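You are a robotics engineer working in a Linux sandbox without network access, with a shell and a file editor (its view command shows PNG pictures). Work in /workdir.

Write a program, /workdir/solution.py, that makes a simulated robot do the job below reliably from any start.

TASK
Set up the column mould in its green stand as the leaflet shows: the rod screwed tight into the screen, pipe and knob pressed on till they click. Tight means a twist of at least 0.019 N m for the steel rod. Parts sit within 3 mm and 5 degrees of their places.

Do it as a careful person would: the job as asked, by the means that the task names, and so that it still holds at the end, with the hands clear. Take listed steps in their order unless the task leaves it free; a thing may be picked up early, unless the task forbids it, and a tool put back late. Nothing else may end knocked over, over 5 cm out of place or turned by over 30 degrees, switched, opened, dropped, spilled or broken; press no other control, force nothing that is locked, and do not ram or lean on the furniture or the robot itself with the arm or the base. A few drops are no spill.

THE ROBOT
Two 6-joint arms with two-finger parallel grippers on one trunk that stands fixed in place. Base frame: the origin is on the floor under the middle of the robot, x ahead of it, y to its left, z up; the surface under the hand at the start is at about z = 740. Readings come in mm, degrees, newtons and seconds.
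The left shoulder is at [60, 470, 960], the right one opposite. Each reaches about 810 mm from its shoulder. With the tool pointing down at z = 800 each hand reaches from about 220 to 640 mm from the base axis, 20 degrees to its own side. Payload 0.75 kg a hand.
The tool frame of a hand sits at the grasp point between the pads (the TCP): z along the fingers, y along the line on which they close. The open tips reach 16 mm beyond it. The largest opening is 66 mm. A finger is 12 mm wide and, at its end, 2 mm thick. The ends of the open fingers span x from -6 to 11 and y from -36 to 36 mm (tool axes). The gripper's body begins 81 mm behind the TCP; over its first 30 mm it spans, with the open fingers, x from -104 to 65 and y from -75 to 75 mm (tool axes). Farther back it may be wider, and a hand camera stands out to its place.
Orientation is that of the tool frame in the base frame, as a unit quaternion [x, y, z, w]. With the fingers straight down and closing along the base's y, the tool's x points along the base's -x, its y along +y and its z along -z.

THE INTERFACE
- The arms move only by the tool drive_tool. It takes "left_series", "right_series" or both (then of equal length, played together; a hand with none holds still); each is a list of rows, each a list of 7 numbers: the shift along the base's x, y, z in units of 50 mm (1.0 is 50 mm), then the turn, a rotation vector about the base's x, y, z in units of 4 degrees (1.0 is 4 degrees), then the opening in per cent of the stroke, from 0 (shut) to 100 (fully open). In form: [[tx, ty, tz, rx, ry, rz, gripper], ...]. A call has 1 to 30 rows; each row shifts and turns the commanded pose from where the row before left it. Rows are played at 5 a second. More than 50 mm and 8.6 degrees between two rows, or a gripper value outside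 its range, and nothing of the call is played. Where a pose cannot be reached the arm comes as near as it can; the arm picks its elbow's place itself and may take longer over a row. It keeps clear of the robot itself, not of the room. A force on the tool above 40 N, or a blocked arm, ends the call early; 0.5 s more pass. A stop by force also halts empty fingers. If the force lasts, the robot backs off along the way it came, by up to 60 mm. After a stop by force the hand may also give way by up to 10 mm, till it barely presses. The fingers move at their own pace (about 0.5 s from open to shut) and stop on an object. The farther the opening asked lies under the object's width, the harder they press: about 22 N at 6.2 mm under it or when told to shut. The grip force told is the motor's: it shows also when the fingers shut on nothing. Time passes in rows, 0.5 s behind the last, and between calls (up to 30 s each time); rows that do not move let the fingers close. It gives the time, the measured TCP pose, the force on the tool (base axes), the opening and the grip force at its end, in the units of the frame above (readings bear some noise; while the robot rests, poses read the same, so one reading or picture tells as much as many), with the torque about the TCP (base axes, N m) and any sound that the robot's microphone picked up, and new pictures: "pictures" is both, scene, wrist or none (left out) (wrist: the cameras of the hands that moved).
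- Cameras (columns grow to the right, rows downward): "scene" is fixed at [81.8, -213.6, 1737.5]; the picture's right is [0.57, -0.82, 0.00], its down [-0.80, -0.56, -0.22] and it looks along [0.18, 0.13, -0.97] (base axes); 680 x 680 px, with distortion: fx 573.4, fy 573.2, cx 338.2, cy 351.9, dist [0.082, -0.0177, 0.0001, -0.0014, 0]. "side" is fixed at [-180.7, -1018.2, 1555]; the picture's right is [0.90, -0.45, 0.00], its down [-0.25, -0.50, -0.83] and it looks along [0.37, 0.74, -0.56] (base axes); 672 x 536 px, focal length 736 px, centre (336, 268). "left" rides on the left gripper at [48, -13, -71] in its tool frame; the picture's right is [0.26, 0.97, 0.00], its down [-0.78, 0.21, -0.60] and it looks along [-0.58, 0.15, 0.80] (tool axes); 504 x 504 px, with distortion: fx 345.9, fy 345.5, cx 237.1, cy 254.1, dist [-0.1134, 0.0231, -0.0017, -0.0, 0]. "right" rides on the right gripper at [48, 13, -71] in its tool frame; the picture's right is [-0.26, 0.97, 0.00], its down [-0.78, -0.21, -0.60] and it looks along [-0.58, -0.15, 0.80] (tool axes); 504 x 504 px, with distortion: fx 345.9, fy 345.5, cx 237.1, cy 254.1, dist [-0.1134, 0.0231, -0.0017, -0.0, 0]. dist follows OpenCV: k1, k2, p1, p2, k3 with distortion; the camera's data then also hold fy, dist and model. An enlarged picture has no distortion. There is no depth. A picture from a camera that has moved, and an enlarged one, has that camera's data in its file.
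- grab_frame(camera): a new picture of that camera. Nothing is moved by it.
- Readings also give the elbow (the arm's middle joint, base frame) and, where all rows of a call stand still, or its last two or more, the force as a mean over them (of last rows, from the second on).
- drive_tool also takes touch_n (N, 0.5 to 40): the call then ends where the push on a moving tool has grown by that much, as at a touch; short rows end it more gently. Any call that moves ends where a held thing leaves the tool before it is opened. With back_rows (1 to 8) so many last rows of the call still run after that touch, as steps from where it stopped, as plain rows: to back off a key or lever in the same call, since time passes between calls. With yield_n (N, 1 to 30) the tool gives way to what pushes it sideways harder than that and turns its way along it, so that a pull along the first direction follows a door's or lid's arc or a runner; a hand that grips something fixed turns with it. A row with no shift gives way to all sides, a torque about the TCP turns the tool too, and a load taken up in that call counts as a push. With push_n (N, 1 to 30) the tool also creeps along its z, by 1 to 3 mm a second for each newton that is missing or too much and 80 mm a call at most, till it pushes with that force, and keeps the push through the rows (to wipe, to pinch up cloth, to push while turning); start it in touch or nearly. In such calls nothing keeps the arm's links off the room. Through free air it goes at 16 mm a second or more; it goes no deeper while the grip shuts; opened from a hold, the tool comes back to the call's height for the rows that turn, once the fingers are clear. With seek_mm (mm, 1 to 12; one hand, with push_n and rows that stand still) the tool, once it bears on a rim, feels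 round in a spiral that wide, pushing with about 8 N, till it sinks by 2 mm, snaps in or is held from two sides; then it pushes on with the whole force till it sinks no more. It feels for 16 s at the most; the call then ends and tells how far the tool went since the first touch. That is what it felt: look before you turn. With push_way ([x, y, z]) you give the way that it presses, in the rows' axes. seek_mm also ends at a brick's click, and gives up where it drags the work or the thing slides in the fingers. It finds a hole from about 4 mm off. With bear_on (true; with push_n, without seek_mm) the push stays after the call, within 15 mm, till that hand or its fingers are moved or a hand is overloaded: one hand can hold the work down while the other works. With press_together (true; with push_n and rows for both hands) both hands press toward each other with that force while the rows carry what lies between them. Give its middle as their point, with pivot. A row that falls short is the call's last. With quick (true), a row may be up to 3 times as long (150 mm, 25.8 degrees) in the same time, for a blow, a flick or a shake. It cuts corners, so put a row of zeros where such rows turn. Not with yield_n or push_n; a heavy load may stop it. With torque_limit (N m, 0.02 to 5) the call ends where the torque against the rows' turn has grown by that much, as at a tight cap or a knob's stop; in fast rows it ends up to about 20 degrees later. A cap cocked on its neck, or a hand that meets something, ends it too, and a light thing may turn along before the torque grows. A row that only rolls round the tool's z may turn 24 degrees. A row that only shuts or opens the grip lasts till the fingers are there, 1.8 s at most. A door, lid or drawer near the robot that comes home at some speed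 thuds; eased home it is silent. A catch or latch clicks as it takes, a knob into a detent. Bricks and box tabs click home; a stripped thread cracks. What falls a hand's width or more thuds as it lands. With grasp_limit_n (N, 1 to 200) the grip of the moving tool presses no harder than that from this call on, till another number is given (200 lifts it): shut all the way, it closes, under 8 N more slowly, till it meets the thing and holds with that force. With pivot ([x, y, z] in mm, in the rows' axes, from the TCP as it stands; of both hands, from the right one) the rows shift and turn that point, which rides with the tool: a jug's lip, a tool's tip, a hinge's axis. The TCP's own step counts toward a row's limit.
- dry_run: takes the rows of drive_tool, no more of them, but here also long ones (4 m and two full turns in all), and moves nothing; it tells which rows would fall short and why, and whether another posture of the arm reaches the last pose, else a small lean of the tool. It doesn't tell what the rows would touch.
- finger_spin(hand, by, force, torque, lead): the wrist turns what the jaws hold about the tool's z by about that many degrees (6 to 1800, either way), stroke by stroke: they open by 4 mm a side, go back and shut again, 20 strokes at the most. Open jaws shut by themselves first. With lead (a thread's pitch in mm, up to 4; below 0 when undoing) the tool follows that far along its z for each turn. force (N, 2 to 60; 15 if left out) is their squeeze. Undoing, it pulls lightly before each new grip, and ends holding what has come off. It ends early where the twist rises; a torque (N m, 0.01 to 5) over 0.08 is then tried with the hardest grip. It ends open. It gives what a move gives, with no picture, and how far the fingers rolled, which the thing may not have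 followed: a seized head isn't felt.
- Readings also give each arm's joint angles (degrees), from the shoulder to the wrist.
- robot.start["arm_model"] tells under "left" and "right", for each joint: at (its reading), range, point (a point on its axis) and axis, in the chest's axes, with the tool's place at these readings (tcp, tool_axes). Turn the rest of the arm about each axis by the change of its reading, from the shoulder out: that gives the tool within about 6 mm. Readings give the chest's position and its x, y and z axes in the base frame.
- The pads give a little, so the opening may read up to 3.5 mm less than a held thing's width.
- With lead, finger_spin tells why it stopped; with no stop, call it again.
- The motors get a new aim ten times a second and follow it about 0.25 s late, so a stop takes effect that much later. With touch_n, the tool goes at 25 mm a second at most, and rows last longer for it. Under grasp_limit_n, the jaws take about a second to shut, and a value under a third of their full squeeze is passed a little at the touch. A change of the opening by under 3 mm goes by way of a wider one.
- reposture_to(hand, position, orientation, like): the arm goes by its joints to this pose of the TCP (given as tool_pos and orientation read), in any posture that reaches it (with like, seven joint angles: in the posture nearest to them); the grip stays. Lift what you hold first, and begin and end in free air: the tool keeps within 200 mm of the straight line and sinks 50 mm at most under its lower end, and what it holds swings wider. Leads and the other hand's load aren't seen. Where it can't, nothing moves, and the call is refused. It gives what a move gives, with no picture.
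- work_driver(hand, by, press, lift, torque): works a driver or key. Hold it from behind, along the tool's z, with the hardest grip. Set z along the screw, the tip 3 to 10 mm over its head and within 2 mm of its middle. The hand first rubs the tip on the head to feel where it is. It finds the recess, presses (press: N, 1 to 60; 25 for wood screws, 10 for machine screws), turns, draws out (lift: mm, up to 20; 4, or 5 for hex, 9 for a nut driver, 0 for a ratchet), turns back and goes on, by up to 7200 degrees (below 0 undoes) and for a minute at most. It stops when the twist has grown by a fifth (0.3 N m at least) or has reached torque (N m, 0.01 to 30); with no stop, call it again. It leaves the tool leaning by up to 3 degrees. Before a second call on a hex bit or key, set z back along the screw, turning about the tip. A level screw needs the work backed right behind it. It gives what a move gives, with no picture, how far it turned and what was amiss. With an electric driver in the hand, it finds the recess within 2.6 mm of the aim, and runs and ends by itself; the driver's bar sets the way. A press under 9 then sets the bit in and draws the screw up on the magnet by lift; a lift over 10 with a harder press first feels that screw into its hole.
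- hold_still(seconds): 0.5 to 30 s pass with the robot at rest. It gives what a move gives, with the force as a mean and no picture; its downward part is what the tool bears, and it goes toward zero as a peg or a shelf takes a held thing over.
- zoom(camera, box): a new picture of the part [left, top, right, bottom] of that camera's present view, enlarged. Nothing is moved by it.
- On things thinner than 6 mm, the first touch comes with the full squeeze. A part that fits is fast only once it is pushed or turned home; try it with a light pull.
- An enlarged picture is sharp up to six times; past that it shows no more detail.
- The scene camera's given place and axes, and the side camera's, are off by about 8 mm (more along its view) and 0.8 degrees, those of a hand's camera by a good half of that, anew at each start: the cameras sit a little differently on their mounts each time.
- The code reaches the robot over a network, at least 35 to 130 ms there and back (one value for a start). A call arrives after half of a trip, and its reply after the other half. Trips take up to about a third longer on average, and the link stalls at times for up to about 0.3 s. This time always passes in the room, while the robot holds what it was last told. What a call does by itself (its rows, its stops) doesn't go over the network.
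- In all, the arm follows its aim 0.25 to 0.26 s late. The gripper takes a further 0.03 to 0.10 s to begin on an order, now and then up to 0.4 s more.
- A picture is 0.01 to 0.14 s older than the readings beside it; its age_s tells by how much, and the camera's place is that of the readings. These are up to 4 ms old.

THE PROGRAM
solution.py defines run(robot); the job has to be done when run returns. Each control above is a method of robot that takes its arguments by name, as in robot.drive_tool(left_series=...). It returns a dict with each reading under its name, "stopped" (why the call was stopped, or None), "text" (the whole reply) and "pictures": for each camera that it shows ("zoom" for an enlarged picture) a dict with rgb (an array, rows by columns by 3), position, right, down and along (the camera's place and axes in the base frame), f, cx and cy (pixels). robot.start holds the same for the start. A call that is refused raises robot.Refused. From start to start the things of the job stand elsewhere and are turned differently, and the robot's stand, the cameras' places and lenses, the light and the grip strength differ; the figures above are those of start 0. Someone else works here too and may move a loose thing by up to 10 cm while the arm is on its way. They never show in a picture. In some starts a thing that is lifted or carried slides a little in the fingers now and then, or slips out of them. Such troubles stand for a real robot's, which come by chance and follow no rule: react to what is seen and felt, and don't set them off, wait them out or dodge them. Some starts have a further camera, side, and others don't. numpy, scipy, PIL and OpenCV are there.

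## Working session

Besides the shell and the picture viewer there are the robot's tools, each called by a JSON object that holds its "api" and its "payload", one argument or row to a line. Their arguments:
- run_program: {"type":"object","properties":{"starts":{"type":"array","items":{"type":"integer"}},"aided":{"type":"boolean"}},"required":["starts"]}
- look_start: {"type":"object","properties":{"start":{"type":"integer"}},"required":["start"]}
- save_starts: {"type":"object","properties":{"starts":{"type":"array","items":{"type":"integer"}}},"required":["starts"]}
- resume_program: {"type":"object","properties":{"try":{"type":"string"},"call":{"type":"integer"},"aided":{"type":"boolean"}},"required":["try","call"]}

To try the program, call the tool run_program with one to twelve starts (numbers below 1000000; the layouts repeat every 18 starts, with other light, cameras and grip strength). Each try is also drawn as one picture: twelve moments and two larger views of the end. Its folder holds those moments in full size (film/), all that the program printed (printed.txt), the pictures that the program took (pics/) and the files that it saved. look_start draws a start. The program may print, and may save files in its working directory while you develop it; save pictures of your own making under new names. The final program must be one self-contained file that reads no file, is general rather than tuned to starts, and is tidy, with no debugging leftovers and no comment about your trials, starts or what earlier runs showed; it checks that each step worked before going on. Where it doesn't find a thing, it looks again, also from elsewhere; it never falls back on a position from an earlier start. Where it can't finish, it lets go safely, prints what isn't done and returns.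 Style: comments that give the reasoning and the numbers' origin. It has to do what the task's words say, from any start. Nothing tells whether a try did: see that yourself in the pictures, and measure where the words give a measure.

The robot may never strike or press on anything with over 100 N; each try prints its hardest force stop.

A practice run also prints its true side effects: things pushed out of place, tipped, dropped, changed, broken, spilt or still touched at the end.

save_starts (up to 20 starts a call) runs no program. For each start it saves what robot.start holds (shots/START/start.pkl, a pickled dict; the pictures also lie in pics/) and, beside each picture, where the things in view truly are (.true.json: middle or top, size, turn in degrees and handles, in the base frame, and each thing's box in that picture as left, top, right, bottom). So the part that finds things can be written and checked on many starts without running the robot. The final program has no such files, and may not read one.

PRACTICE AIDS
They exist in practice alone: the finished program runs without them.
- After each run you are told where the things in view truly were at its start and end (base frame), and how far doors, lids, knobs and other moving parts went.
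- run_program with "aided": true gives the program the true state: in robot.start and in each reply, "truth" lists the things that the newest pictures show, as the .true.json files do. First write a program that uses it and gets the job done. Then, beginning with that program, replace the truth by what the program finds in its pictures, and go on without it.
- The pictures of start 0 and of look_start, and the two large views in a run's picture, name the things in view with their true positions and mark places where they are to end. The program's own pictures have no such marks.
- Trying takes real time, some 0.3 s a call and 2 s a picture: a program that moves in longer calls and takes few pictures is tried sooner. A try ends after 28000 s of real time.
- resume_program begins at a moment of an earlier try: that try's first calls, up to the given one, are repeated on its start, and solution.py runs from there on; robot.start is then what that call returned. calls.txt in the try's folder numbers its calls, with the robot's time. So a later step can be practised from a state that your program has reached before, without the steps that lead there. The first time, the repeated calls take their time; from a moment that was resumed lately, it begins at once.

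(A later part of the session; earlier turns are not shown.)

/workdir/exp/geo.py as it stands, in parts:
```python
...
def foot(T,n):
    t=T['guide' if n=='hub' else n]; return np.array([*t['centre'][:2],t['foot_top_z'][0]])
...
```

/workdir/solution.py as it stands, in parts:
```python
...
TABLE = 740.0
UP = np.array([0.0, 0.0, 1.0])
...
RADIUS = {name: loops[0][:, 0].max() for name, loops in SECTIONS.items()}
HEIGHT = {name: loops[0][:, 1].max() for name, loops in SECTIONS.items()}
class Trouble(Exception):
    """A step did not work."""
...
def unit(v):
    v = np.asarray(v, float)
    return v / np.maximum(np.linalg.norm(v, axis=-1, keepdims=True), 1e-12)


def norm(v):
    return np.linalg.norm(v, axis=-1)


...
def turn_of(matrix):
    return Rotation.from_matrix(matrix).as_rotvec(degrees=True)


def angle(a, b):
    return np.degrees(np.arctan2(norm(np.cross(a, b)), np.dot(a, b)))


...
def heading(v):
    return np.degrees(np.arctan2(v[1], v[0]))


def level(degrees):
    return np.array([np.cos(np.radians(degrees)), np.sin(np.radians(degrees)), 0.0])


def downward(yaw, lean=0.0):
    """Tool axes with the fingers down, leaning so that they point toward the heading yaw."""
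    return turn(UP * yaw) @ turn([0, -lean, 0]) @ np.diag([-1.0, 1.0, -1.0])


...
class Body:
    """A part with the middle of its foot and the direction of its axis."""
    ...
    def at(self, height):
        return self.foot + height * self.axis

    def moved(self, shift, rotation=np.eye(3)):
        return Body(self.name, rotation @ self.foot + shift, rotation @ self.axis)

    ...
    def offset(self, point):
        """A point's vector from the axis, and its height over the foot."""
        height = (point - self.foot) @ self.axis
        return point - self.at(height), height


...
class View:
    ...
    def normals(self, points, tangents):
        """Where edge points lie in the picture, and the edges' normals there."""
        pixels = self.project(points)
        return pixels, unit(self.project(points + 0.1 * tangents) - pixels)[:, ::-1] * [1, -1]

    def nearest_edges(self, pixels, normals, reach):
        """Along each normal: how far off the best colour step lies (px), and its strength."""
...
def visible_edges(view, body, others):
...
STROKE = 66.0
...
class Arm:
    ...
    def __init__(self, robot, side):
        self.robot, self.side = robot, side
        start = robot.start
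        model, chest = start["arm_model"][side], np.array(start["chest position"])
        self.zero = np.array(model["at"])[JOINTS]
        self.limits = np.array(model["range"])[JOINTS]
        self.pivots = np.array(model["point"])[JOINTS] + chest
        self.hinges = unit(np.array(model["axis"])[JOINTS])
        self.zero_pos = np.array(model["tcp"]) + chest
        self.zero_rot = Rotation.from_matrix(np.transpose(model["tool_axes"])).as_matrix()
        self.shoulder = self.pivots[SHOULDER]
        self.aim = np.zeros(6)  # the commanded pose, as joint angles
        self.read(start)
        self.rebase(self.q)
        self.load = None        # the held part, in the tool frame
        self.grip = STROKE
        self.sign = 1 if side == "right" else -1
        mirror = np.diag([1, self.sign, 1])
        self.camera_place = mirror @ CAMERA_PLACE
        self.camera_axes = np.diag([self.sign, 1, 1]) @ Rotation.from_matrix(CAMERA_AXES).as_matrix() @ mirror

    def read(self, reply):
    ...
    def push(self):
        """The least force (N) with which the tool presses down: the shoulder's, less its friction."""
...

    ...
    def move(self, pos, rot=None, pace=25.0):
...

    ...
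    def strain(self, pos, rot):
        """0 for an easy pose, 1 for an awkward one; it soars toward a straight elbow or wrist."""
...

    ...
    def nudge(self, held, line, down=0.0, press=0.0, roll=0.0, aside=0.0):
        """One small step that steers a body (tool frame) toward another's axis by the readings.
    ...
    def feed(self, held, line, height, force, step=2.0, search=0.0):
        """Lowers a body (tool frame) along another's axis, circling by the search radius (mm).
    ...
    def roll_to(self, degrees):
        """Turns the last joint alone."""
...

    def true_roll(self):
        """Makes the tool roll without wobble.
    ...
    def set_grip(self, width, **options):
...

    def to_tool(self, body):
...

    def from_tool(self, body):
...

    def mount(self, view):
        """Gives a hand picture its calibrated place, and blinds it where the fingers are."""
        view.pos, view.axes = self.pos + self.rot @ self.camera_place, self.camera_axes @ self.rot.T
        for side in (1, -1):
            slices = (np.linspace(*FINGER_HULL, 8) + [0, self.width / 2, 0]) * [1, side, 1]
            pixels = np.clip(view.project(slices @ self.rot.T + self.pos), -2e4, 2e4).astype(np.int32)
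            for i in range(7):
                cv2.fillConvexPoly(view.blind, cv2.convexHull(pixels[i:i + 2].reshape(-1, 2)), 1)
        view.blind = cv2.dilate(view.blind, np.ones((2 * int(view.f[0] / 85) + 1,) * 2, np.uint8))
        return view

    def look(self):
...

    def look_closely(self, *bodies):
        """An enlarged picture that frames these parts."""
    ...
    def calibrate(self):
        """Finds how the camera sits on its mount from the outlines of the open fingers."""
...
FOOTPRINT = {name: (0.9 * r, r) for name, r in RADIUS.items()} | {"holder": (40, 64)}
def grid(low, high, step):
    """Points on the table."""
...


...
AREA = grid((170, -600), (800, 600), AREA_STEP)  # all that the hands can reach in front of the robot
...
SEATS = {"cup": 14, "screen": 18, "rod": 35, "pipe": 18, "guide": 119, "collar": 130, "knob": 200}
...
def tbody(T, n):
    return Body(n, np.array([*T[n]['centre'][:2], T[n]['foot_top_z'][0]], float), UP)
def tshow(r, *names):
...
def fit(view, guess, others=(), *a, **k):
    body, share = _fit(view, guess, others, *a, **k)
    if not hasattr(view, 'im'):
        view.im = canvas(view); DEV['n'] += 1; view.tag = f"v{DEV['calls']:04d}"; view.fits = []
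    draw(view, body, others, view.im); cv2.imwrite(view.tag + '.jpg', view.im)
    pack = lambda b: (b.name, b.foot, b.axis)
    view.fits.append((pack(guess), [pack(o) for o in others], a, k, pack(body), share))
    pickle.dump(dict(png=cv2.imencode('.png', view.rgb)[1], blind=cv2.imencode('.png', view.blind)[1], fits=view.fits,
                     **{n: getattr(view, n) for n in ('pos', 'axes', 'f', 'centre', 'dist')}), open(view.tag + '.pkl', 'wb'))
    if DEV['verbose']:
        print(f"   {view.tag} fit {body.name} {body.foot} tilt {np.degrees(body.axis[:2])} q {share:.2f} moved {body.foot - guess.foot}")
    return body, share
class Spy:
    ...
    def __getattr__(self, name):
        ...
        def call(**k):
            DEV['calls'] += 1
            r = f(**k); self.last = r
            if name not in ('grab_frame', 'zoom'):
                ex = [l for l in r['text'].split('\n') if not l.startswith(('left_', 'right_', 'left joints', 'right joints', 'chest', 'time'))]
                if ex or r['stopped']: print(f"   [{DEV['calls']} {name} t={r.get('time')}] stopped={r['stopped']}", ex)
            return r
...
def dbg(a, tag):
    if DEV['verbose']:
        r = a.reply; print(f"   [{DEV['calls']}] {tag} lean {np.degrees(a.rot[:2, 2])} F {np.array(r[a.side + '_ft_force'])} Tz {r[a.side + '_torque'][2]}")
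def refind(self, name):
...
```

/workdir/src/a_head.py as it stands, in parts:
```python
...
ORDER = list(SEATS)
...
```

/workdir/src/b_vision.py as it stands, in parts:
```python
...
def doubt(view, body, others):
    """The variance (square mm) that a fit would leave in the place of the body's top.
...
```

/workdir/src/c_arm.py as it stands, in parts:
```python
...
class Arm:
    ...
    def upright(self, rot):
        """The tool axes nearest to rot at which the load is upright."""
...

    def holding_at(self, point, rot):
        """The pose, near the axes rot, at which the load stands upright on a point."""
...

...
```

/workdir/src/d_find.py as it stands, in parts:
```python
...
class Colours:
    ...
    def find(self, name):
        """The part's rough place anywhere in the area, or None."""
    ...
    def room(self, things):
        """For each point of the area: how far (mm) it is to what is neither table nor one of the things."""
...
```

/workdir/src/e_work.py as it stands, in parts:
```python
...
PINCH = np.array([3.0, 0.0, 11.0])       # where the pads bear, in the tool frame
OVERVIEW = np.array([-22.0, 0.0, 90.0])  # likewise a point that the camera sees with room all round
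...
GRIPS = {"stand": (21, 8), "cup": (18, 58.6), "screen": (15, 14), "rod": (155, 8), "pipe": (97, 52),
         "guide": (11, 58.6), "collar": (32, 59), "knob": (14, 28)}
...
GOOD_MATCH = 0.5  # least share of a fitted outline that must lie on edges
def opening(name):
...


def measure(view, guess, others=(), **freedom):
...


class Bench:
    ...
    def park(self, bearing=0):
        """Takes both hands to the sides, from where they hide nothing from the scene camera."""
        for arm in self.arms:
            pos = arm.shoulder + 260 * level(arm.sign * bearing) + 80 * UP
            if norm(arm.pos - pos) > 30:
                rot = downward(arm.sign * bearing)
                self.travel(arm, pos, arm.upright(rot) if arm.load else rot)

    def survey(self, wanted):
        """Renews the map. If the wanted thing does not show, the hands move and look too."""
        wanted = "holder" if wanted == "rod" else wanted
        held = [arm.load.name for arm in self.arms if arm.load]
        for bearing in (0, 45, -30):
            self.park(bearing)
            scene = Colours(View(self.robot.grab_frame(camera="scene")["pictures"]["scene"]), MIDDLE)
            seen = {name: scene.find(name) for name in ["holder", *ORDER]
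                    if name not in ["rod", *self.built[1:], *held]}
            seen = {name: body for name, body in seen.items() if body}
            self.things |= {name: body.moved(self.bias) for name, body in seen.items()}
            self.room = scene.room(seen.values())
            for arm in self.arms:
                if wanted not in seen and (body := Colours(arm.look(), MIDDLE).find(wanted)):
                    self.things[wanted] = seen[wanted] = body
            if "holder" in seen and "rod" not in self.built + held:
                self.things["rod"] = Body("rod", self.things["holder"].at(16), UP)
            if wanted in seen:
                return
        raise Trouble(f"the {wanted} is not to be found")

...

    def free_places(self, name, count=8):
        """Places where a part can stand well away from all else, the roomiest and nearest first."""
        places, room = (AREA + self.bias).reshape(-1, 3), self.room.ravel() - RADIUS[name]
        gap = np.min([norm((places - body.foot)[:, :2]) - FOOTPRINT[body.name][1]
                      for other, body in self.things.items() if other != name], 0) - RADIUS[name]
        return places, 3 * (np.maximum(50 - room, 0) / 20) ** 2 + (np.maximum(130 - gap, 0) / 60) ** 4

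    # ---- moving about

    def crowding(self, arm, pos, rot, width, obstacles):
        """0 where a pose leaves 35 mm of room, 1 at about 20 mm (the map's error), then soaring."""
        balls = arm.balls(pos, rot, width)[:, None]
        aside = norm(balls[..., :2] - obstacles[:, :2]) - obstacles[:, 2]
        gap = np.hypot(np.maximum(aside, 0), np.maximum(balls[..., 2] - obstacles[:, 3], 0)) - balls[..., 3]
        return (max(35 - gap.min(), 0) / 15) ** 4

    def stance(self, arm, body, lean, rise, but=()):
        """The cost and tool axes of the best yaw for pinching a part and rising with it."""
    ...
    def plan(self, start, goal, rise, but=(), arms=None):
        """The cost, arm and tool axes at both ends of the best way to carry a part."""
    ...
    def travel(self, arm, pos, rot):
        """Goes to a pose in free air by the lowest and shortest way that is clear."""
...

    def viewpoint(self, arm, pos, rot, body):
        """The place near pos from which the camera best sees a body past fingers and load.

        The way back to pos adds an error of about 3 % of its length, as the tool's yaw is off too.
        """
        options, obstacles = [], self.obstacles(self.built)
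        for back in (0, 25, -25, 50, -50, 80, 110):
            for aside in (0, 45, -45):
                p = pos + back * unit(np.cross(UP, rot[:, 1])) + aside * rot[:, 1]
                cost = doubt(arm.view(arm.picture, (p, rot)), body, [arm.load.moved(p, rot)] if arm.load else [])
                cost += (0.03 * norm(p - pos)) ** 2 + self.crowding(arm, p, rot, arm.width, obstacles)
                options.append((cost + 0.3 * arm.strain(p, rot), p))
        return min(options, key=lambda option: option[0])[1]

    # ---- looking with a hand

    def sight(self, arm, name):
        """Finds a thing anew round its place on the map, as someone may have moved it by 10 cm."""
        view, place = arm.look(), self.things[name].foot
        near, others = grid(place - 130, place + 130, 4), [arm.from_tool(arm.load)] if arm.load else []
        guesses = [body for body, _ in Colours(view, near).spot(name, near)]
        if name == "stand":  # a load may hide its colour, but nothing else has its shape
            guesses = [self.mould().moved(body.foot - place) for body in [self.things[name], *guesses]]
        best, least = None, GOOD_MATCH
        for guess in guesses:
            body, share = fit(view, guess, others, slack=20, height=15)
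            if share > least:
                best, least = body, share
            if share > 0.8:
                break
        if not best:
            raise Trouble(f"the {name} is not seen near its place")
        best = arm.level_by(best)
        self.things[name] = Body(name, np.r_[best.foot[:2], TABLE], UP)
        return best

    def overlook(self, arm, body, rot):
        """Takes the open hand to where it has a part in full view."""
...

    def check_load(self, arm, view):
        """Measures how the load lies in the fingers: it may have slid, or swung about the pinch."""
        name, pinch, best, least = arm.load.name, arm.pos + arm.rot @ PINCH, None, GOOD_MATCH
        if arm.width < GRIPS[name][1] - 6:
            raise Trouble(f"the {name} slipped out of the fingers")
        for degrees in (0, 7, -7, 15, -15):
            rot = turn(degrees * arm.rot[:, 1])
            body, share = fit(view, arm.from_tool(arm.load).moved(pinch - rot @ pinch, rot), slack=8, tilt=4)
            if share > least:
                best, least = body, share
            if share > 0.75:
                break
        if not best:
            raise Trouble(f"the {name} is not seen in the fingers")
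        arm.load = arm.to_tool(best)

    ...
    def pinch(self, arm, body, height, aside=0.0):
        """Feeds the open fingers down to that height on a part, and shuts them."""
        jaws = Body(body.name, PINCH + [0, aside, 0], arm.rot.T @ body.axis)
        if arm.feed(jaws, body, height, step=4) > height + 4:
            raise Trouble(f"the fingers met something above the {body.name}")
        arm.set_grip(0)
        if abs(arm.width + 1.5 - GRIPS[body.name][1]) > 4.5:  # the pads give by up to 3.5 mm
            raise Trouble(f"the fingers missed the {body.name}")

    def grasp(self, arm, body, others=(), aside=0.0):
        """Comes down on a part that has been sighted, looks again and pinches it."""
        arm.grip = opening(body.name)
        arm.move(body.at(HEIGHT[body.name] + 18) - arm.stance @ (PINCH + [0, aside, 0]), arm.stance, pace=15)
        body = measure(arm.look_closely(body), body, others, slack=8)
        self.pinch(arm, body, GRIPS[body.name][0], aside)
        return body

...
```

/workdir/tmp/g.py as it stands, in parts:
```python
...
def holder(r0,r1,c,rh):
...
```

```bash
cd /workdir && python3 - <<'E'
def sub(path, old, new, count=1):
    s=open(path).read()
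    assert old in s, (path, old)
    open(path,'w').write(s.replace(old,new,count))
W='src/e_work.py'
sub(W,'''                rot = downward(arm.sign * bearing)
                self.travel(arm, pos, arm.upright(rot) if arm.load else rot)
''','''                self.travel(arm, pos, downward(arm.sign * bearing))
''')
sub(W,'''        held = [arm.load.name for arm in self.arms if arm.load]
''','')
sub(W,'''            seen = {name: scene.find(name) for name in ["holder", *ORDER]
                    if name not in ["rod", *self.built[1:], *held]}
            seen = {name: body for name, body in seen.items() if body}
''','''            seen = {name: body for name in ["holder", *ORDER]
                    if name not in ["rod", *self.built[1:]] and (body := scene.find(name))}
''')
sub(W,'self.built + held:','self.built:')
s=open(W).read()
a=s.index('    def free_places('); b=s.index('    # ---- moving about')
s=s[:a]+s[b:]
a=s.index('    def viewpoint('); b=s.index('    # ---- looking with a hand')
s=s[:a]+'''    def viewpoint(self, arm, pos, rot, body, others=()):
        """The place near pos from which the camera best sees a body past fingers, load and others.

        The way back to pos adds an error of about 3 % of its length, as the tool's yaw is off too.
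        """
        options, obstacles = [], self.obstacles([body.name, *self.built])
        for back in (0, 25, -25, 50, -50, 80, 110):
            for aside in (0, 45, -45):
                p = pos + back * unit(np.cross(UP, rot[:, 1])) + aside * rot[:, 1]
                hiding = [*others, arm.load.moved(p, rot)] if arm.load else others
                cost = doubt(arm.view(arm.picture, (p, rot)), body, hiding) + (0.03 * norm(p - pos)) ** 2
                options.append((cost + self.crowding(arm, p, rot, arm.width, obstacles) + 0.3 * arm.strain(p, rot), p))
        return min(options, key=lambda option: option[0])[1]

'''+s[b:]
a=s.index('    def sight('); b=s.index('        guesses = [body for body, _')
s=s[:a]+'''    def sight(self, arm, view, name, others=()):
        """Finds a thing anew round its place on the map, as someone may have moved it by 10 cm."""
        place = self.things[name].foot
        near = grid(place - 130, place + 130, 4)
'''+s[b:]
a=s.index('    def grasp(');
s=s[:a]+'''    def grasp(self, arm, body, rot, others=(), aside=0.0):
        """Comes down on a part that has been sighted, looks again and pinches it."""
        arm.grip = opening(body.name)
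        arm.move(body.at(HEIGHT[body.name] + 18) - rot @ (PINCH + [0, aside, 0]), rot, pace=15)
        body = measure(arm.look_closely(body), body, others, slack=8)
        self.pinch(arm, body, GRIPS[body.name][0], aside)
        return body

    def pick(self, arm, name, rot):
        self.overlook(arm, self.things[name], rot)
        view = arm.look()
        if name == "rod":
            others = [self.sight(arm, view, "holder")]
            body = measure(arm.view(arm.picture), Body(name, others[0].at(16), UP), others, slack=10)
        else:
            others, body = [], self.sight(arm, view, name)
        arm.load = arm.to_tool(self.grasp(arm, body, rot, others))
        del self.things[name]
        arm.move(arm.pos + UP * (50 if name == "rod" else 25), pace=8)
        self.check_load(arm, arm.look_closely(arm.from_tool(arm.load)))

    def release(self, arm, gap=26):
        """Stops pressing and opens by the gap."""
        arm.move(arm.pos)
        arm.set_grip(min(STROKE, arm.width + gap))
        arm.load = None

    def carry_over(self, arm, name, rot):
        """Brings the load over the stand or the holder, and gives that as the hand sees it."""
        base = self.mould() if name == "stand" else self.things[name]
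        pos, rot = arm.holding_at(base.at(HEIGHT[base.name] + 25), rot)
        self.travel(arm, self.viewpoint(arm, pos, rot, base), rot)
        view = arm.look()
        self.check_load(arm, view)
        return self.sight(arm, view, name, [arm.from_tool(arm.load)])

    def put_down(self, arm, dislike=lambda places: 0):
        """Stands the load on a free place nearby, or the rod in its holder."""
        name, lean = arm.load.name, np.degrees(np.arctan2(-arm.load.axis[0], -arm.load.axis[2]))
        if name == "rod":
            rot = self.stance(arm, Body(name, self.things["holder"].at(16), UP), lean, 60)[1]
            spot = Body(name, self.carry_over(arm, "holder", rot).at(16), UP)
        else:
            places = (AREA + self.bias).reshape(-1, 3)
            gap = np.min([norm(places - b.foot) - FOOTPRINT[b.name][1] for b in self.things.values()], 0)
            cost = (np.maximum(RADIUS[name] + 50 - self.room.ravel(), 0) / 12) ** 2 + dislike(places)
            cost += (np.maximum(RADIUS[name] + 130 - gap, 0) / 60) ** 4
            cost += (np.maximum(np.abs(norm((places - arm.shoulder)[:, :2]) - 400) - 100, 0) / 60) ** 2
            spot = Body(name, places[np.argmin(cost + norm(places - arm.pos) / 200)], UP)
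            self.travel(arm, *arm.holding_at(spot.at(25), self.stance(arm, spot, lean, 50)[1]))
            self.check_load(arm, arm.look_closely(arm.from_tool(arm.load)))
        if arm.feed(arm.load, spot, -30, force=2, step=4) > 20:
            raise Trouble(f"the {name} could not be put down")
        self.release(arm)
        self.things[name] = spot
        arm.move(arm.pos + UP * 50, pace=10)
'''
open(W,'w').write(s)
E
cat > src/f_job.py <<'E'


# ---------------------------------------------------------------- the job

# For each part: what takes it, and the height of its foot in the mould when the two first meet.
# The guide's hub meets the rod, but the pipe shows their common axis better.
ENTRIES = {"cup": ("stand", 24), "screen": ("cup", 40), "rod": ("screen", 40), "pipe": ("cup", 40),
           "guide": ("pipe", 200), "collar": ("guide", 139), "knob": ("rod", 210)}
# Where a part is tried in turn, from the axis as measured; the chamfers catch about 1.5 mm.
SEARCH = [np.zeros(3)] * 2 + [1.7 * level(a) for a in (0, 180, 90, 270)]


class Job(Bench):

    def driver(self):
        """The arm that fetches and turns the rod."""
        return min(self.arms, key=lambda arm: norm(arm.shoulder - self.things["holder"].foot))

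    def prepare(self):
        """Calibrates the hand cameras on the fingers, and the scene camera on a hand's view of the stand."""
        self.survey("holder")
        for arm in self.arms:
            for bearing in (0, 45, -30):
                self.park(bearing)
                if arm.calibrate():
                    break
            else:
                raise Trouble(f"the {arm.side} camera does not make out the fingers")
        if "stand" not in self.things:
            self.survey("stand")
        _, arm, rot, _ = self.plan(self.things["stand"], self.things["stand"], 0)
        self.overlook(arm, self.things["stand"], rot)
        sighted = self.sight(arm, arm.look(), "stand")
        self.survey("stand")
        self.bias = self.bias + (sighted.foot - self.things["stand"].foot) * [1, 1, 0]

    def draw_stand(self):
        """Slides the stand, too heavy to lift, to where a hand can turn the rod from straight above."""
        self.survey("stand")
        start, places = self.things["stand"].foot, (AREA + self.bias).reshape(-1, 3)

        def off_track(points, ends):
            way = ends - start
            share = np.clip(((points - start) * way).sum(-1) / np.maximum(norm(way) ** 2, 1), 0, 1)
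            return norm(points - start - share[..., None] * way) - RADIUS["stand"]

        cost = norm(places - start) / 200 + (np.maximum(95 - self.room.ravel(), 0) / 10) ** 2
        for arm in self.arms:  # pointing down a hand is at ease up to 460 mm, leaning up to 560 mm
            easy = 460 if arm is self.driver() else 560
            cost += (np.maximum(norm((places - arm.shoulder)[:, :2]) - easy, 0) / 60) ** 2
        in_way = {name: off_track(body.foot, places) - FOOTPRINT[name][1] < min(20, norm(body.foot - start) - 135)
                  if name == "holder" else off_track(body.foot, places) - RADIUS[name] < 20
                  for name, body in self.things.items() if name not in ("stand", "rod")}
        best = np.argmin(cost + sum(blocks * (100 if name == "holder" else 0.7) for name, blocks in in_way.items()))
        goal = Body("stand", places[best], UP)
        if norm(goal.foot - start) < 20:
            return
        for name in [name for name, blocks in in_way.items() if blocks[best]]:
            _, arm, rot, _ = self.plan(self.things[name], self.things[name], 0)
            self.pick(arm, name, rot)
            self.put_down(arm, lambda spots: (np.maximum(160 - off_track(spots, goal.foot), 0) / 50) ** 4)
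            self.park()
        _, arm, rot, _ = self.plan(self.things["stand"], goal, 0)
        self.overlook(arm, self.things["stand"], rot)
        stand = self.sight(arm, arm.look(), "stand")
        if norm((stand.foot - start)[:2]) > 30:
            raise Trouble("the stand has been moved")
        # Pinching the socket's wall on the leading side lets the stand trail instead of swinging round.
        stand = self.grasp(arm, stand, rot, aside=np.copysign(33.5, (start - goal.foot) @ rot[:, 1]))
        arm.move(arm.pos + (goal.foot - stand.foot) * [1, 1, 0], pace=5)
        self.things["stand"] = goal
        self.release(arm)
        arm.move(arm.pos + UP * 35, pace=10)
        self.overlook(arm, goal, rot)
        if norm((self.sight(arm, arm.look(), "stand").foot - goal.foot)[:2]) > 30:
            raise Trouble("the stand did not come all the way")

    def fetch(self, name):
        """Picks a part up and brings it over the mould. Gives the arm and the mould as it sees it."""
        for last in (False, True):
            self.survey(name)
            mould = self.mould()
            goal = Body(name, mould.at(SEATS[name]), UP)
            cost, arm, rot, goal_rot = self.plan(self.things[name], goal, HEIGHT[mould.name] + 25 - SEATS[name], self.built)
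            cost_alone, other, other_rot, _ = self.plan(self.things[name], self.things[name], 0)
            if last or cost < cost_alone + 12:
                break
            # No one grip suits both ends, so the part is first stood nearer to the stand.
            self.pick(other, name, other_rot)
            self.put_down(other, lambda spots: norm(spots - mould.foot) / 80)
        self.pick(arm, name, rot)
        return arm, self.carry_over(arm, "stand", goal_rot)

    def aim(self, arm, mould):
        """Measures load and mould closely. Gives the mould, and the axis of the part that takes the load."""
        view = arm.look_closely(mould, arm.from_tool(arm.load))
        self.check_load(arm, view)
        held, taker = arm.from_tool(arm.load), ENTRIES[arm.load.name][0]
        if doubt(arm.view(arm.picture), mould, [held]) < 3:
            mould = measure(view, mould, [held], slack=4, tilt=1)
        parts = self.parts(mould)
        part = parts.pop(taker)
        body, share = fit(arm.look_closely(part), part, [held, *parts.values()],
                          slack=5 if taker == "screen" else 1.2, height=0.5, tilt=0.2)
        shift = mould.offset(body.at(HEIGHT[taker]))[0]
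        return mould, mould.moved(shift * (share > GOOD_MATCH))

    def tries(self, arm, mould):
        """Feeds the load on to the mould, anew each time. Yields the axis and the height it got to."""
        name = arm.load.name
        entry = ENTRIES[name][1]
        mould, line = self.aim(arm, mould)
        arm.move(*arm.holding_at(line.at(HEIGHT[mould.name] + 20), arm.rot), pace=10)
        for aside in SEARCH:
            arm.feed(arm.load, line.moved(aside), entry + 7, step=6 if name in ("pipe", "collar") else 3)
            mould, line = self.aim(arm, mould)
            height = arm.feed(arm.load, line.moved(aside), entry - 5)
            if height < entry - 4 and not arm.clicked:
                arm.feed(arm.load, line, SEATS[name] - 8, step=4)
            self.check_load(arm, arm.look_closely(arm.from_tool(arm.load)))
            yield line, line.offset(arm.from_tool(arm.load).foot)[1]
            arm.move(*arm.holding_at(line.at(entry + 18), arm.rot), pace=5)
        raise Trouble(f"the {name} does not go in")

    def inspect(self, arm, name, above=2.5, aside=3, tilt=5):
        """Backs off from a part just let go, and checks that it sits within these limits of its seat."""
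        rot = arm.rot
        arm.move(arm.pos + UP * 30, pace=8)
        mould = self.mould()
        part = Body(name, mould.at(SEATS[name]), UP)
        arm.set_grip(STROKE)
        self.things[name] = part
        self.travel(arm, self.viewpoint(arm, part.at(HEIGHT[name]) - rot @ OVERVIEW, rot, mould, [part]), rot)
        mould = self.sight(arm, arm.look(), "stand", [part])
        part = Body(name, mould.at(SEATS[name]), UP)
        part = measure(arm.look_closely(part), part, self.parts(mould).values(), slack=8)
        off, height = mould.offset(part.foot)
        print("inspect", name, off, height - SEATS[name], angle(part.axis, UP))
        if norm(off) > aside or height > SEATS[name] + above or angle(part.axis, UP) > tilt:
            raise Trouble(f"the {name} does not sit in its place")
        del self.things[name]
        self.built.append(name)

    def lay_in(self, name):
        """Feeds a part in until it is past the rim that it could catch on; it is still held then."""
        arm, mould = self.fetch(name)
        for line, height in self.tries(arm, mould):
            if height < SEATS[name] + (10 if name == "pipe" else 7 if name == "knob" else 4):
                return arm, line

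    def seat(self, name):
        arm, _ = self.lay_in(name)
        self.release(arm, gap=9)
        self.inspect(arm, name, aside=5 if name == "screen" else 3)

    def screw(self, arm, held, line, degrees, force):
        """Rolls the rod clockwise, pressing it down. Gives the mean twist (N m)."""
        twists = []
        for _ in range(int(degrees / 39)):
            arm.nudge(held, line, press=0.6 * (force - arm.push()), roll=39)
            twists.append(arm.reply[arm.side + "_torque"][2])
        return np.mean(twists)

    def start_rod(self):
        """Starts the rod's thread. It is not let go till the screen hangs on it, or it might topple."""
        arm, mould = self.fetch("rod")
        for line, _ in self.tries(arm, mould):
            rot = arm.rot
            self.screw(arm, arm.load, line, 120, force=4)
            arm.move(arm.pos + UP * 14, pace=3)
            self.check_load(arm, arm.look_closely(arm.from_tool(arm.load)))
            parts, rod = self.parts(line), arm.from_tool(arm.load)
            view = arm.look_closely(parts["cup"])
            cup = measure(view, parts["cup"], [parts["stand"], parts["screen"], rod], slack=6)
            hanging = Body("screen", rod.at(-21), rod.axis)
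            screen = measure(view, hanging.moved(UP * -5), [cup, rod], slack=6, height=10)
            print("lift test", cup.offset(screen.foot), cup.offset(hanging.foot))
            if norm(screen.foot - hanging.foot) < cup.offset(screen.foot)[1] - 4:
                break
            arm.move(*arm.holding_at(rod.foot, rot), pace=5)
        arm.feed(arm.load, cup, 10)
        self.release(arm, gap=18)
        arm.move(arm.pos + UP * 45, pace=8)
        self.built.append("rod")

    def from_above(self):
        """Takes the driver's hand over the mould. Gives the arm, its tool axes, and the parts."""
        self.survey("stand")
        arm = self.driver()
        rot = downward(heading(self.things["stand"].foot - arm.shoulder))
        arm.grip = STROKE
        self.travel(arm, self.mould().at(HEIGHT[self.mould().name] + 35) - rot @ PINCH, rot)
        return arm, rot, self.parts(self.sight(arm, arm.look(), "stand"))

    def tighten_rod(self):
        """Turns the rod, stroke by stroke, till the screen turns along against the cup's friction."""
        arm, rot, parts = self.from_above()
        arm.true_roll()
        arm.roll_to(-155)
        arm.grip = 26
        arm.move(parts["rod"].at(HEIGHT["rod"] + 18) - arm.rot @ PINCH, pace=8)
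        cup, rod, twists = parts["cup"], parts["rod"], []
        for stroke in range(11):
            view = arm.look_closely(rod, cup)
            cup = measure(view, cup, [parts["stand"], parts["screen"], rod], slack=8)
            rod = measure(view, rod, [parts["screen"], cup], slack=8, height=4)
            self.pinch(arm, rod, GRIPS["rod"][0])
            held = arm.to_tool(measure(arm.look_closely(rod), rod, [parts["screen"], cup], slack=5, tilt=4))
            arm.feed(held, cup, 10)
            twists.append(self.screw(arm, held, cup, 160 - arm.q[5], force=4 if stroke < 7 else 6))
            print("twists", np.array(twists).round(3).tolist())
            self.release(arm, gap=20)
            arm.move(arm.pos + UP * 12, pace=4)
            if stroke >= 6 and twists[-1] > min(twists) + 0.03:
                arm.move(arm.pos + UP * 35, pace=8)
                arm.roll_to(0)
                return
            arm.roll_to(-155)
        raise Trouble("the rod's twist does not rise")

    def seat_pipe(self):
        arm, line = self.lay_in("pipe")
        self.pipe_clicked = arm.clicked
        self.release(arm)
        self.inspect(arm, "pipe", above=8, tilt=7)

    def press_pipe(self):
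        """Presses the pipe home, after easing the screen to the middle: the pipe may stand on its rim."""
        if self.pipe_clicked:
            return
        arm, rot, parts = self.from_above()
        pipe = measure(arm.look_closely(parts["pipe"]), parts["pipe"], [parts["rod"], parts["cup"]], slack=10)
        rod = self.grasp(arm, parts["rod"], rot, [pipe])
        held, lifted = arm.to_tool(rod), arm.pos + UP * 6
        for i in range(14):
            arm.move(lifted + level(60 * i) * min(0.6 * i, 4), rot, pace=2)
        arm.feed(held, parts["cup"], 10, force=1)
        self.release(arm, gap=STROKE)
        arm.move(pipe.at(128) - rot @ PINCH, rot, pace=6)
        pipe = measure(arm.look_closely(pipe), parts["pipe"], [parts["rod"], parts["cup"]], slack=10)
        self.pinch(arm, pipe, 106)
        arm.feed(arm.to_tool(pipe), pipe, -10, force=15, step=3)
        clicked = arm.clicked
        self.release(arm)
        arm.move(arm.pos + UP * 115, pace=10)
        if not clicked:
            raise Trouble("the pipe did not click")

    def press_knob(self):
        arm, line = self.lay_in("knob")
        if not arm.clicked:
            arm.feed(arm.load, arm.from_tool(arm.load), -15, force=25, step=3)
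        if not arm.clicked:
            print("NO CLICK")
        self.release(arm)
        self.inspect(arm, "knob")

    def recover(self):
        """Gets the hands empty and clear, whatever they were doing."""
        for arm in self.arms:
            if not arm.load or arm.width < GRIPS[arm.load.name][1] - 6:
                self.release(arm, gap=12)
            rise = 45
            if "stand" in self.things and norm(self.mould().offset(arm.pos)[0]) < 50:
                lowest = min(arm.pos[2], arm.from_tool(arm.load).foot[2]) if arm.load else arm.pos[2]
                rise = TABLE + HEIGHT[self.mould().name] + 40 - lowest
            if rise > 0 and arm.pos[2] < 1030:
                arm.move(arm.pos + UP * rise, pace=8)
            if arm.load:
                self.put_down(arm)


def run(robot):
    job = Job(robot)
    steps = [("finding the stand", job.prepare),
             ("bringing the stand within reach", job.draw_stand),
             ("the cup in the stand", lambda: job.seat("cup")),
             ("the screen in the cup", lambda: job.seat("screen")),
             ("the rod in the screen", job.start_rod),
             ("the rod screwed tight", job.tighten_rod),
             ("the pipe in the cup", job.seat_pipe),
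             ("the pipe pressed home", job.press_pipe),
             ("the guide on the pipe", lambda: job.seat("guide")),
             ("the collar in the guide", lambda: job.seat("collar")),
             ("the knob pressed on", job.press_knob)]
    failures = 0
    while steps and failures < 6:
        try:
            if failures:
                job.recover()
            steps[0][1]()
            print("Done:", steps.pop(0)[0])
            failures = 0
        except (Trouble, robot.Refused) as trouble:
            failures += 1
            print(f"Trouble with {steps[0][0]}: {trouble}")
    try:
        job.recover()
        job.park()
    except (Trouble, robot.Refused) as trouble:
        print("Trouble getting clear:", trouble)
    if steps:
        print("Not done:", "; ".join(name for name, _ in steps))
E
cat > tools/dev.py <<'E'

# ================= development hooks (not in the final program)
import pickle, time, os, builtins, traceback
np.set_printoptions(precision=1, suppress=True, linewidth=200)
DEV = dict(calls=0, base=0, t=0, stop=None, troubles=0, max_troubles=4)
_out = open('out.txt', 'w')
class Halt(BaseException): pass
def log(*a):
    builtins.print(f"[{DEV['calls']}]", *a, file=_out, flush=True)
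def print(*a):
    log(*a, f"(t={DEV['t']})")
    s = ' '.join(map(str, a))
    if s.startswith('Trouble with'):
        log(''.join(traceback.format_exc().splitlines(True)[3::2][:-1]).replace('  File "', '').replace('\n', ' | ')[-400:] if False else [f.name for f in traceback.extract_tb(__import__('sys').exc_info()[2]) if f.name != 'w'])
        DEV['troubles'] += 1
        if DEV['troubles'] > DEV['max_troubles']: raise Halt()
    if DEV['stop'] and s.startswith('Done: ' + DEV['stop']): raise Halt()
def truth(r):
    return {t['name'].split()[-1]: t for t in r.get('truth', [])}
def tbody(T, n):
    return Body(n, np.array([*T[n]['centre'][:2], T[n]['foot_top_z'][0]], float), UP)
def tstr(*names):
    T = DEV.get('T', {})
    return '; '.join(f"{n} {T[n]['centre'][:2]} z{T[n]['foot_top_z'][0]} t{T[n]['tilt']} y{T[n]['yaw']}" for n in names if n in T)
def draw(view, body, others, im):
    p, t, o = visible_edges(view, body, others)
    if len(p):
        px, nr = view.normals(p, t); off, st = view.nearest_edges(px, nr, 2)
        for a, g, k in zip(px, (np.abs(off) < 1) & (st > 2.5), o):
            cv2.circle(im, tuple(np.rint(a * 16).astype(int)), 12 if k else 6, (255, 255, 0) if g else (255, 0, 255), -1, cv2.LINE_AA, 4)
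    return int(o.sum())
def canvas(view):
    return (255 * (view.rgb[..., ::-1] / 255) ** 0.7).astype(np.uint8).copy()
_fit = fit
def fit(view, guess, others=(), *a, **k):
    others = list(others)
    body, share = _fit(view, guess, others, *a, **k)
    if view.pos[2] > 1400: return body, share
    if not hasattr(view, 'im'):
        view.im = canvas(view); view.tag = f"v{DEV['calls']:04d}"; view.fits = []
        if os.path.exists(view.tag + '.jpg'): view.tag += 'b'
    n = draw(view, body, others, view.im); cv2.imwrite(view.tag + '.jpg', view.im)
    pack = lambda b: (b.name, b.foot, b.axis)
    view.fits.append((pack(guess), [pack(o) for o in others], a, k, pack(body), share))
    pickle.dump(dict(png=cv2.imencode('.png', view.rgb)[1], blind=cv2.imencode('.png', view.blind)[1], fits=view.fits,
                     **{n: getattr(view, n) for n in ('pos', 'axes', 'f', 'centre', 'dist')}), open(view.tag + '.pkl', 'wb'))
    log(f"   fit {body.name} {body.foot} tilt {np.degrees(body.axis[:2])} q {share:.2f} n {n} moved {body.foot - guess.foot} | {tstr('stand' if 'mould' in body.name else body.name)}")
    return body, share
class Spy:
    def __init__(self, robot):
        self._r = robot; self.start = robot.start; self.Refused = robot.Refused; self.last = robot.start; DEV['T'] = truth(robot.start)
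    def __getattr__(self, name):
        f = getattr(self._r, name)
        def call(**k):
            DEV['calls'] += 1
            r = f(**k); self.last = r; DEV['t'] = r.get('time', DEV['t']); DEV['T'] = truth(r) or DEV['T']
            ex = [l for l in r['text'].split('\n') if not l.startswith(('left_', 'right_', 'left joints', 'right joints', 'chest', 'time'))]
            if name in ('grab_frame', 'zoom'): ex = [l for l in ex if 'heard' in l]
            if ex or r.get('stopped'): log(f"   !! {name} stopped={r.get('stopped')}", ex)
            if name == 'grab_frame' and k['camera'] == 'scene':
                pickle.dump(dict(pic={**r['pictures']['scene'], 'rgb': cv2.imencode('.png', r['pictures']['scene']['rgb'])[1]}, T=truth(r)), open(f"s{DEV['calls']:04d}.pkl", 'wb'))
            return r
        return call
def hook(cls, name, after):
    f = getattr(cls, name)
    def w(self, *a, **k):
        r = f(self, *a, **k); after(self, r, *a, **k); return r
    setattr(cls, name, w)
def _nudge(a, r, held, line, *x, **k):
    o, h = line.offset(a.from_tool(held).foot)
    log(f"      . {held.name} miss {o[:2]} h {h:.1f} tilt {angle(a.from_tool(held).axis, line.axis):.1f} push {a.push():.1f} F {np.array(a.reply[a.side + '_ft_force'])} Tz {a.reply[a.side + '_torque'][2]} w {a.width} | {tstr(held.name, *(['screen'] if k.get('roll') else []))}")
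hook(Arm, 'nudge', _nudge)
hook(Arm, 'feed', lambda a, r, held, line, height, *x, **k: log(f"  feed {held.name} to {height}: {r:.1f} miss {line.offset(a.from_tool(held).foot)[0][:2]} push {a.push():.1f} | {tstr(held.name)}"))
hook(Arm, 'follow', lambda a, r, poses, *x, **k: log(f"      . move {a.side} {a.pos} err {a.pos - poses[-1][0]} {norm(turn_of(a.rot @ poses[-1][1].T)):.1f} F {np.array(a.reply[a.side + '_ft_force'])}"))
hook(Arm, 'set_grip', lambda a, r, w: log(f"  grip {a.side} {w:.0f} -> {a.width}"))
hook(Arm, 'level_by', lambda a, r, b: log(f"  skew {a.side} {turn_of(a.skew)}"))
hook(Arm, 'calibrate', lambda a, r: log(f"  calibrate {a.side} {r} {a.camera_place}"))
hook(Bench, 'plan', lambda s, r, a, b, *x, **k: log(f"  plan {a.name} {a.foot[:2]}->{b.foot[:2]} {r[1].side} cost {r[0]:.1f} lean {angle(r[2][:, 2], -UP):.0f} yaws {heading(r[2][:, 1]) - 90 - heading(a.foot - r[1].shoulder):.0f} {heading(r[3][:, 1]) - 90 - heading(b.foot - r[1].shoulder):.0f}"))
hook(Bench, 'viewpoint', lambda s, r, arm, pos, rot, body, others=(): log(f"  viewpoint {r - pos} doubt {doubt(arm.view(arm.picture, (r, rot)), body, [*others] + ([arm.load.moved(r, rot)] if arm.load else [])):.2f}"))
hook(Bench, 'check_load', lambda s, r, arm, v: log(f"  load {arm.load.name} pinch {arm.load.offset(PINCH)[0]} h {arm.load.offset(PINCH)[1]:.1f} axis {np.degrees(np.arcsin(arm.load.axis[:2]))} w {arm.width}"))
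hook(Bench, 'survey', lambda s, r, w: log("  survey", w, 'bias', s.bias[:2], {n: (b.foot[:2] - (DEV['T'][n]['centre'][:2] if n in DEV['T'] else 0)).round().astype(int).tolist() for n, b in s.things.items()}))
def state(job):
    pack = lambda b: b and (b.name, b.foot.tolist(), b.axis.tolist())
    return dict(calls=DEV['calls'], things={n: pack(b) for n, b in job.things.items()}, built=job.built, bias=job.bias.tolist(),
                extra={k: v for k, v in vars(job).items() if isinstance(v, (bool, int, float, set))},
                arms=[dict(load=pack(a.load), grip=a.grip, **{k: getattr(a, k).tolist() for k in ('aim', 'skew', 'camera_place', 'camera_axes')}) for a in job.arms])
_init = Job.__init__
def _job_init(job, robot):
    _init(job, robot); DEV['job'] = job
    S = DEV.get('resume')
    if S:
        unpack = lambda b: b and Body(b[0], np.array(b[1]), np.array(b[2]))
        DEV['calls'] = S['calls']
        job.things = {n: unpack(b) for n, b in S['things'].items()}; job.built = S['built']; job.bias = np.array(S['bias']); vars(job).update(S['extra'])
        for a, d in zip(job.arms, S['arms']):
            a.load, a.grip = unpack(d['load']), d['grip']
            for k in ('aim', 'skew', 'camera_place', 'camera_axes'): setattr(a, k, np.array(d[k]))
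            a.read(robot.start); a.look()
Job.__init__ = _job_init
_print = print
def print(*a):
    if a[0] == 'Done:':
        DEV['done'] = DEV.get('done', 0) + 1
        open(f"state{DEV['done']}.txt", 'w').write(repr({**state(DEV['job']), 'done': DEV['done']}).replace('np.float64', '').replace('np.', ''))
    _print(*a)
_run = run
def run(robot):
    DEV['done'] = DEV.get('resume', {}).get('done', 0)
    try: _run(Spy(robot))
    except Halt: log('HALT')
    except Exception: log(traceback.format_exc()); builtins.print('EXC')
    builtins.print('done', DEV['done'], 'troubles', DEV['troubles'], 'calls', DEV['calls'], 't', DEV['t'], 'cpu', round(time.process_time()))
E
cat > build.sh <<'E'
#!/bin/bash
# usage: ./build.sh ["python lines"] ; env RESUME=runs/x/stateN.txt
cat src/[a-z]_*.py | sed 's/^    failures = 0$/    failures = 0; del steps[:DEV["done"]]/' > solution.py
cat tools/dev.py >> solution.py
[ -n "$RESUME" ] && echo "DEV['resume'] = $(cat $RESUME)" >> solution.py && grep -o "'calls': [0-9]*" $RESUME
echo "$1" >> solution.py
python3 -m py_compile solution.py
E
./build.sh "DEV['stop']='bringing'; DEV['max_troubles']=1"
```

```text
(no output)
```

{"api": "run_program", "payload": {
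  "starts": [6],
  "aided": true
}}

```text
start 6: the program ran to its end; ended at 75 s after 42 calls; force stops 0; side effects: none; picture: runs/033_start6/film.png
truly, at the start (base frame, mm): iron stand middle [594.0, -55.0, 752.0], turned -89.0 degrees; end cup middle [405.0, -169.0, 753.0], turned -85.0 degrees; flower screen middle [361.0, -268.0, 751.0], turned 102.0 degrees; rod guide middle [411.0, -350.0, 750.0], turned 75.0 degrees; pouring collar middle [458.0, 69.0, 760.0], turned 126.0 degrees; steel rod middle [562.0, -225.0, 843.0], turned -116.0 degrees; mould pipe middle [527.0, 183.0, 795.0], turned -100.0 degrees; pull knob middle [596.0, -375.0, 751.0], turned -19.0 degrees; rod holder middle [562.0, -225.0, 764.0], turned -116.0 degrees
truly, at the end (base frame, mm): iron stand middle [594.0, -55.0, 752.0], turned -89.0 degrees; end cup middle [405.0, -169.0, 753.0], turned -85.0 degrees; flower screen middle [361.0, -268.0, 751.0], turned 102.0 degrees; rod guide middle [411.0, -350.0, 750.0], turned 75.0 degrees; pouring collar middle [396.0, 260.0, 760.0], turned 80.0 degrees; steel rod middle [562.0, -225.0, 843.0], turned -116.0 degrees; mould pipe middle [527.0, 183.0, 795.0], turned -100.0 degrees; pull knob middle [596.0, -375.0, 751.0], turned -19.0 degrees; rod holder middle [562.0, -225.0, 764.0], turned -116.0 degrees; column mould leaflet middle [778.0, -38.0, 873.0], turned -91.0 degrees
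EXC
done 1 troubles 0 calls 42 t 75.3 cpu 15
```

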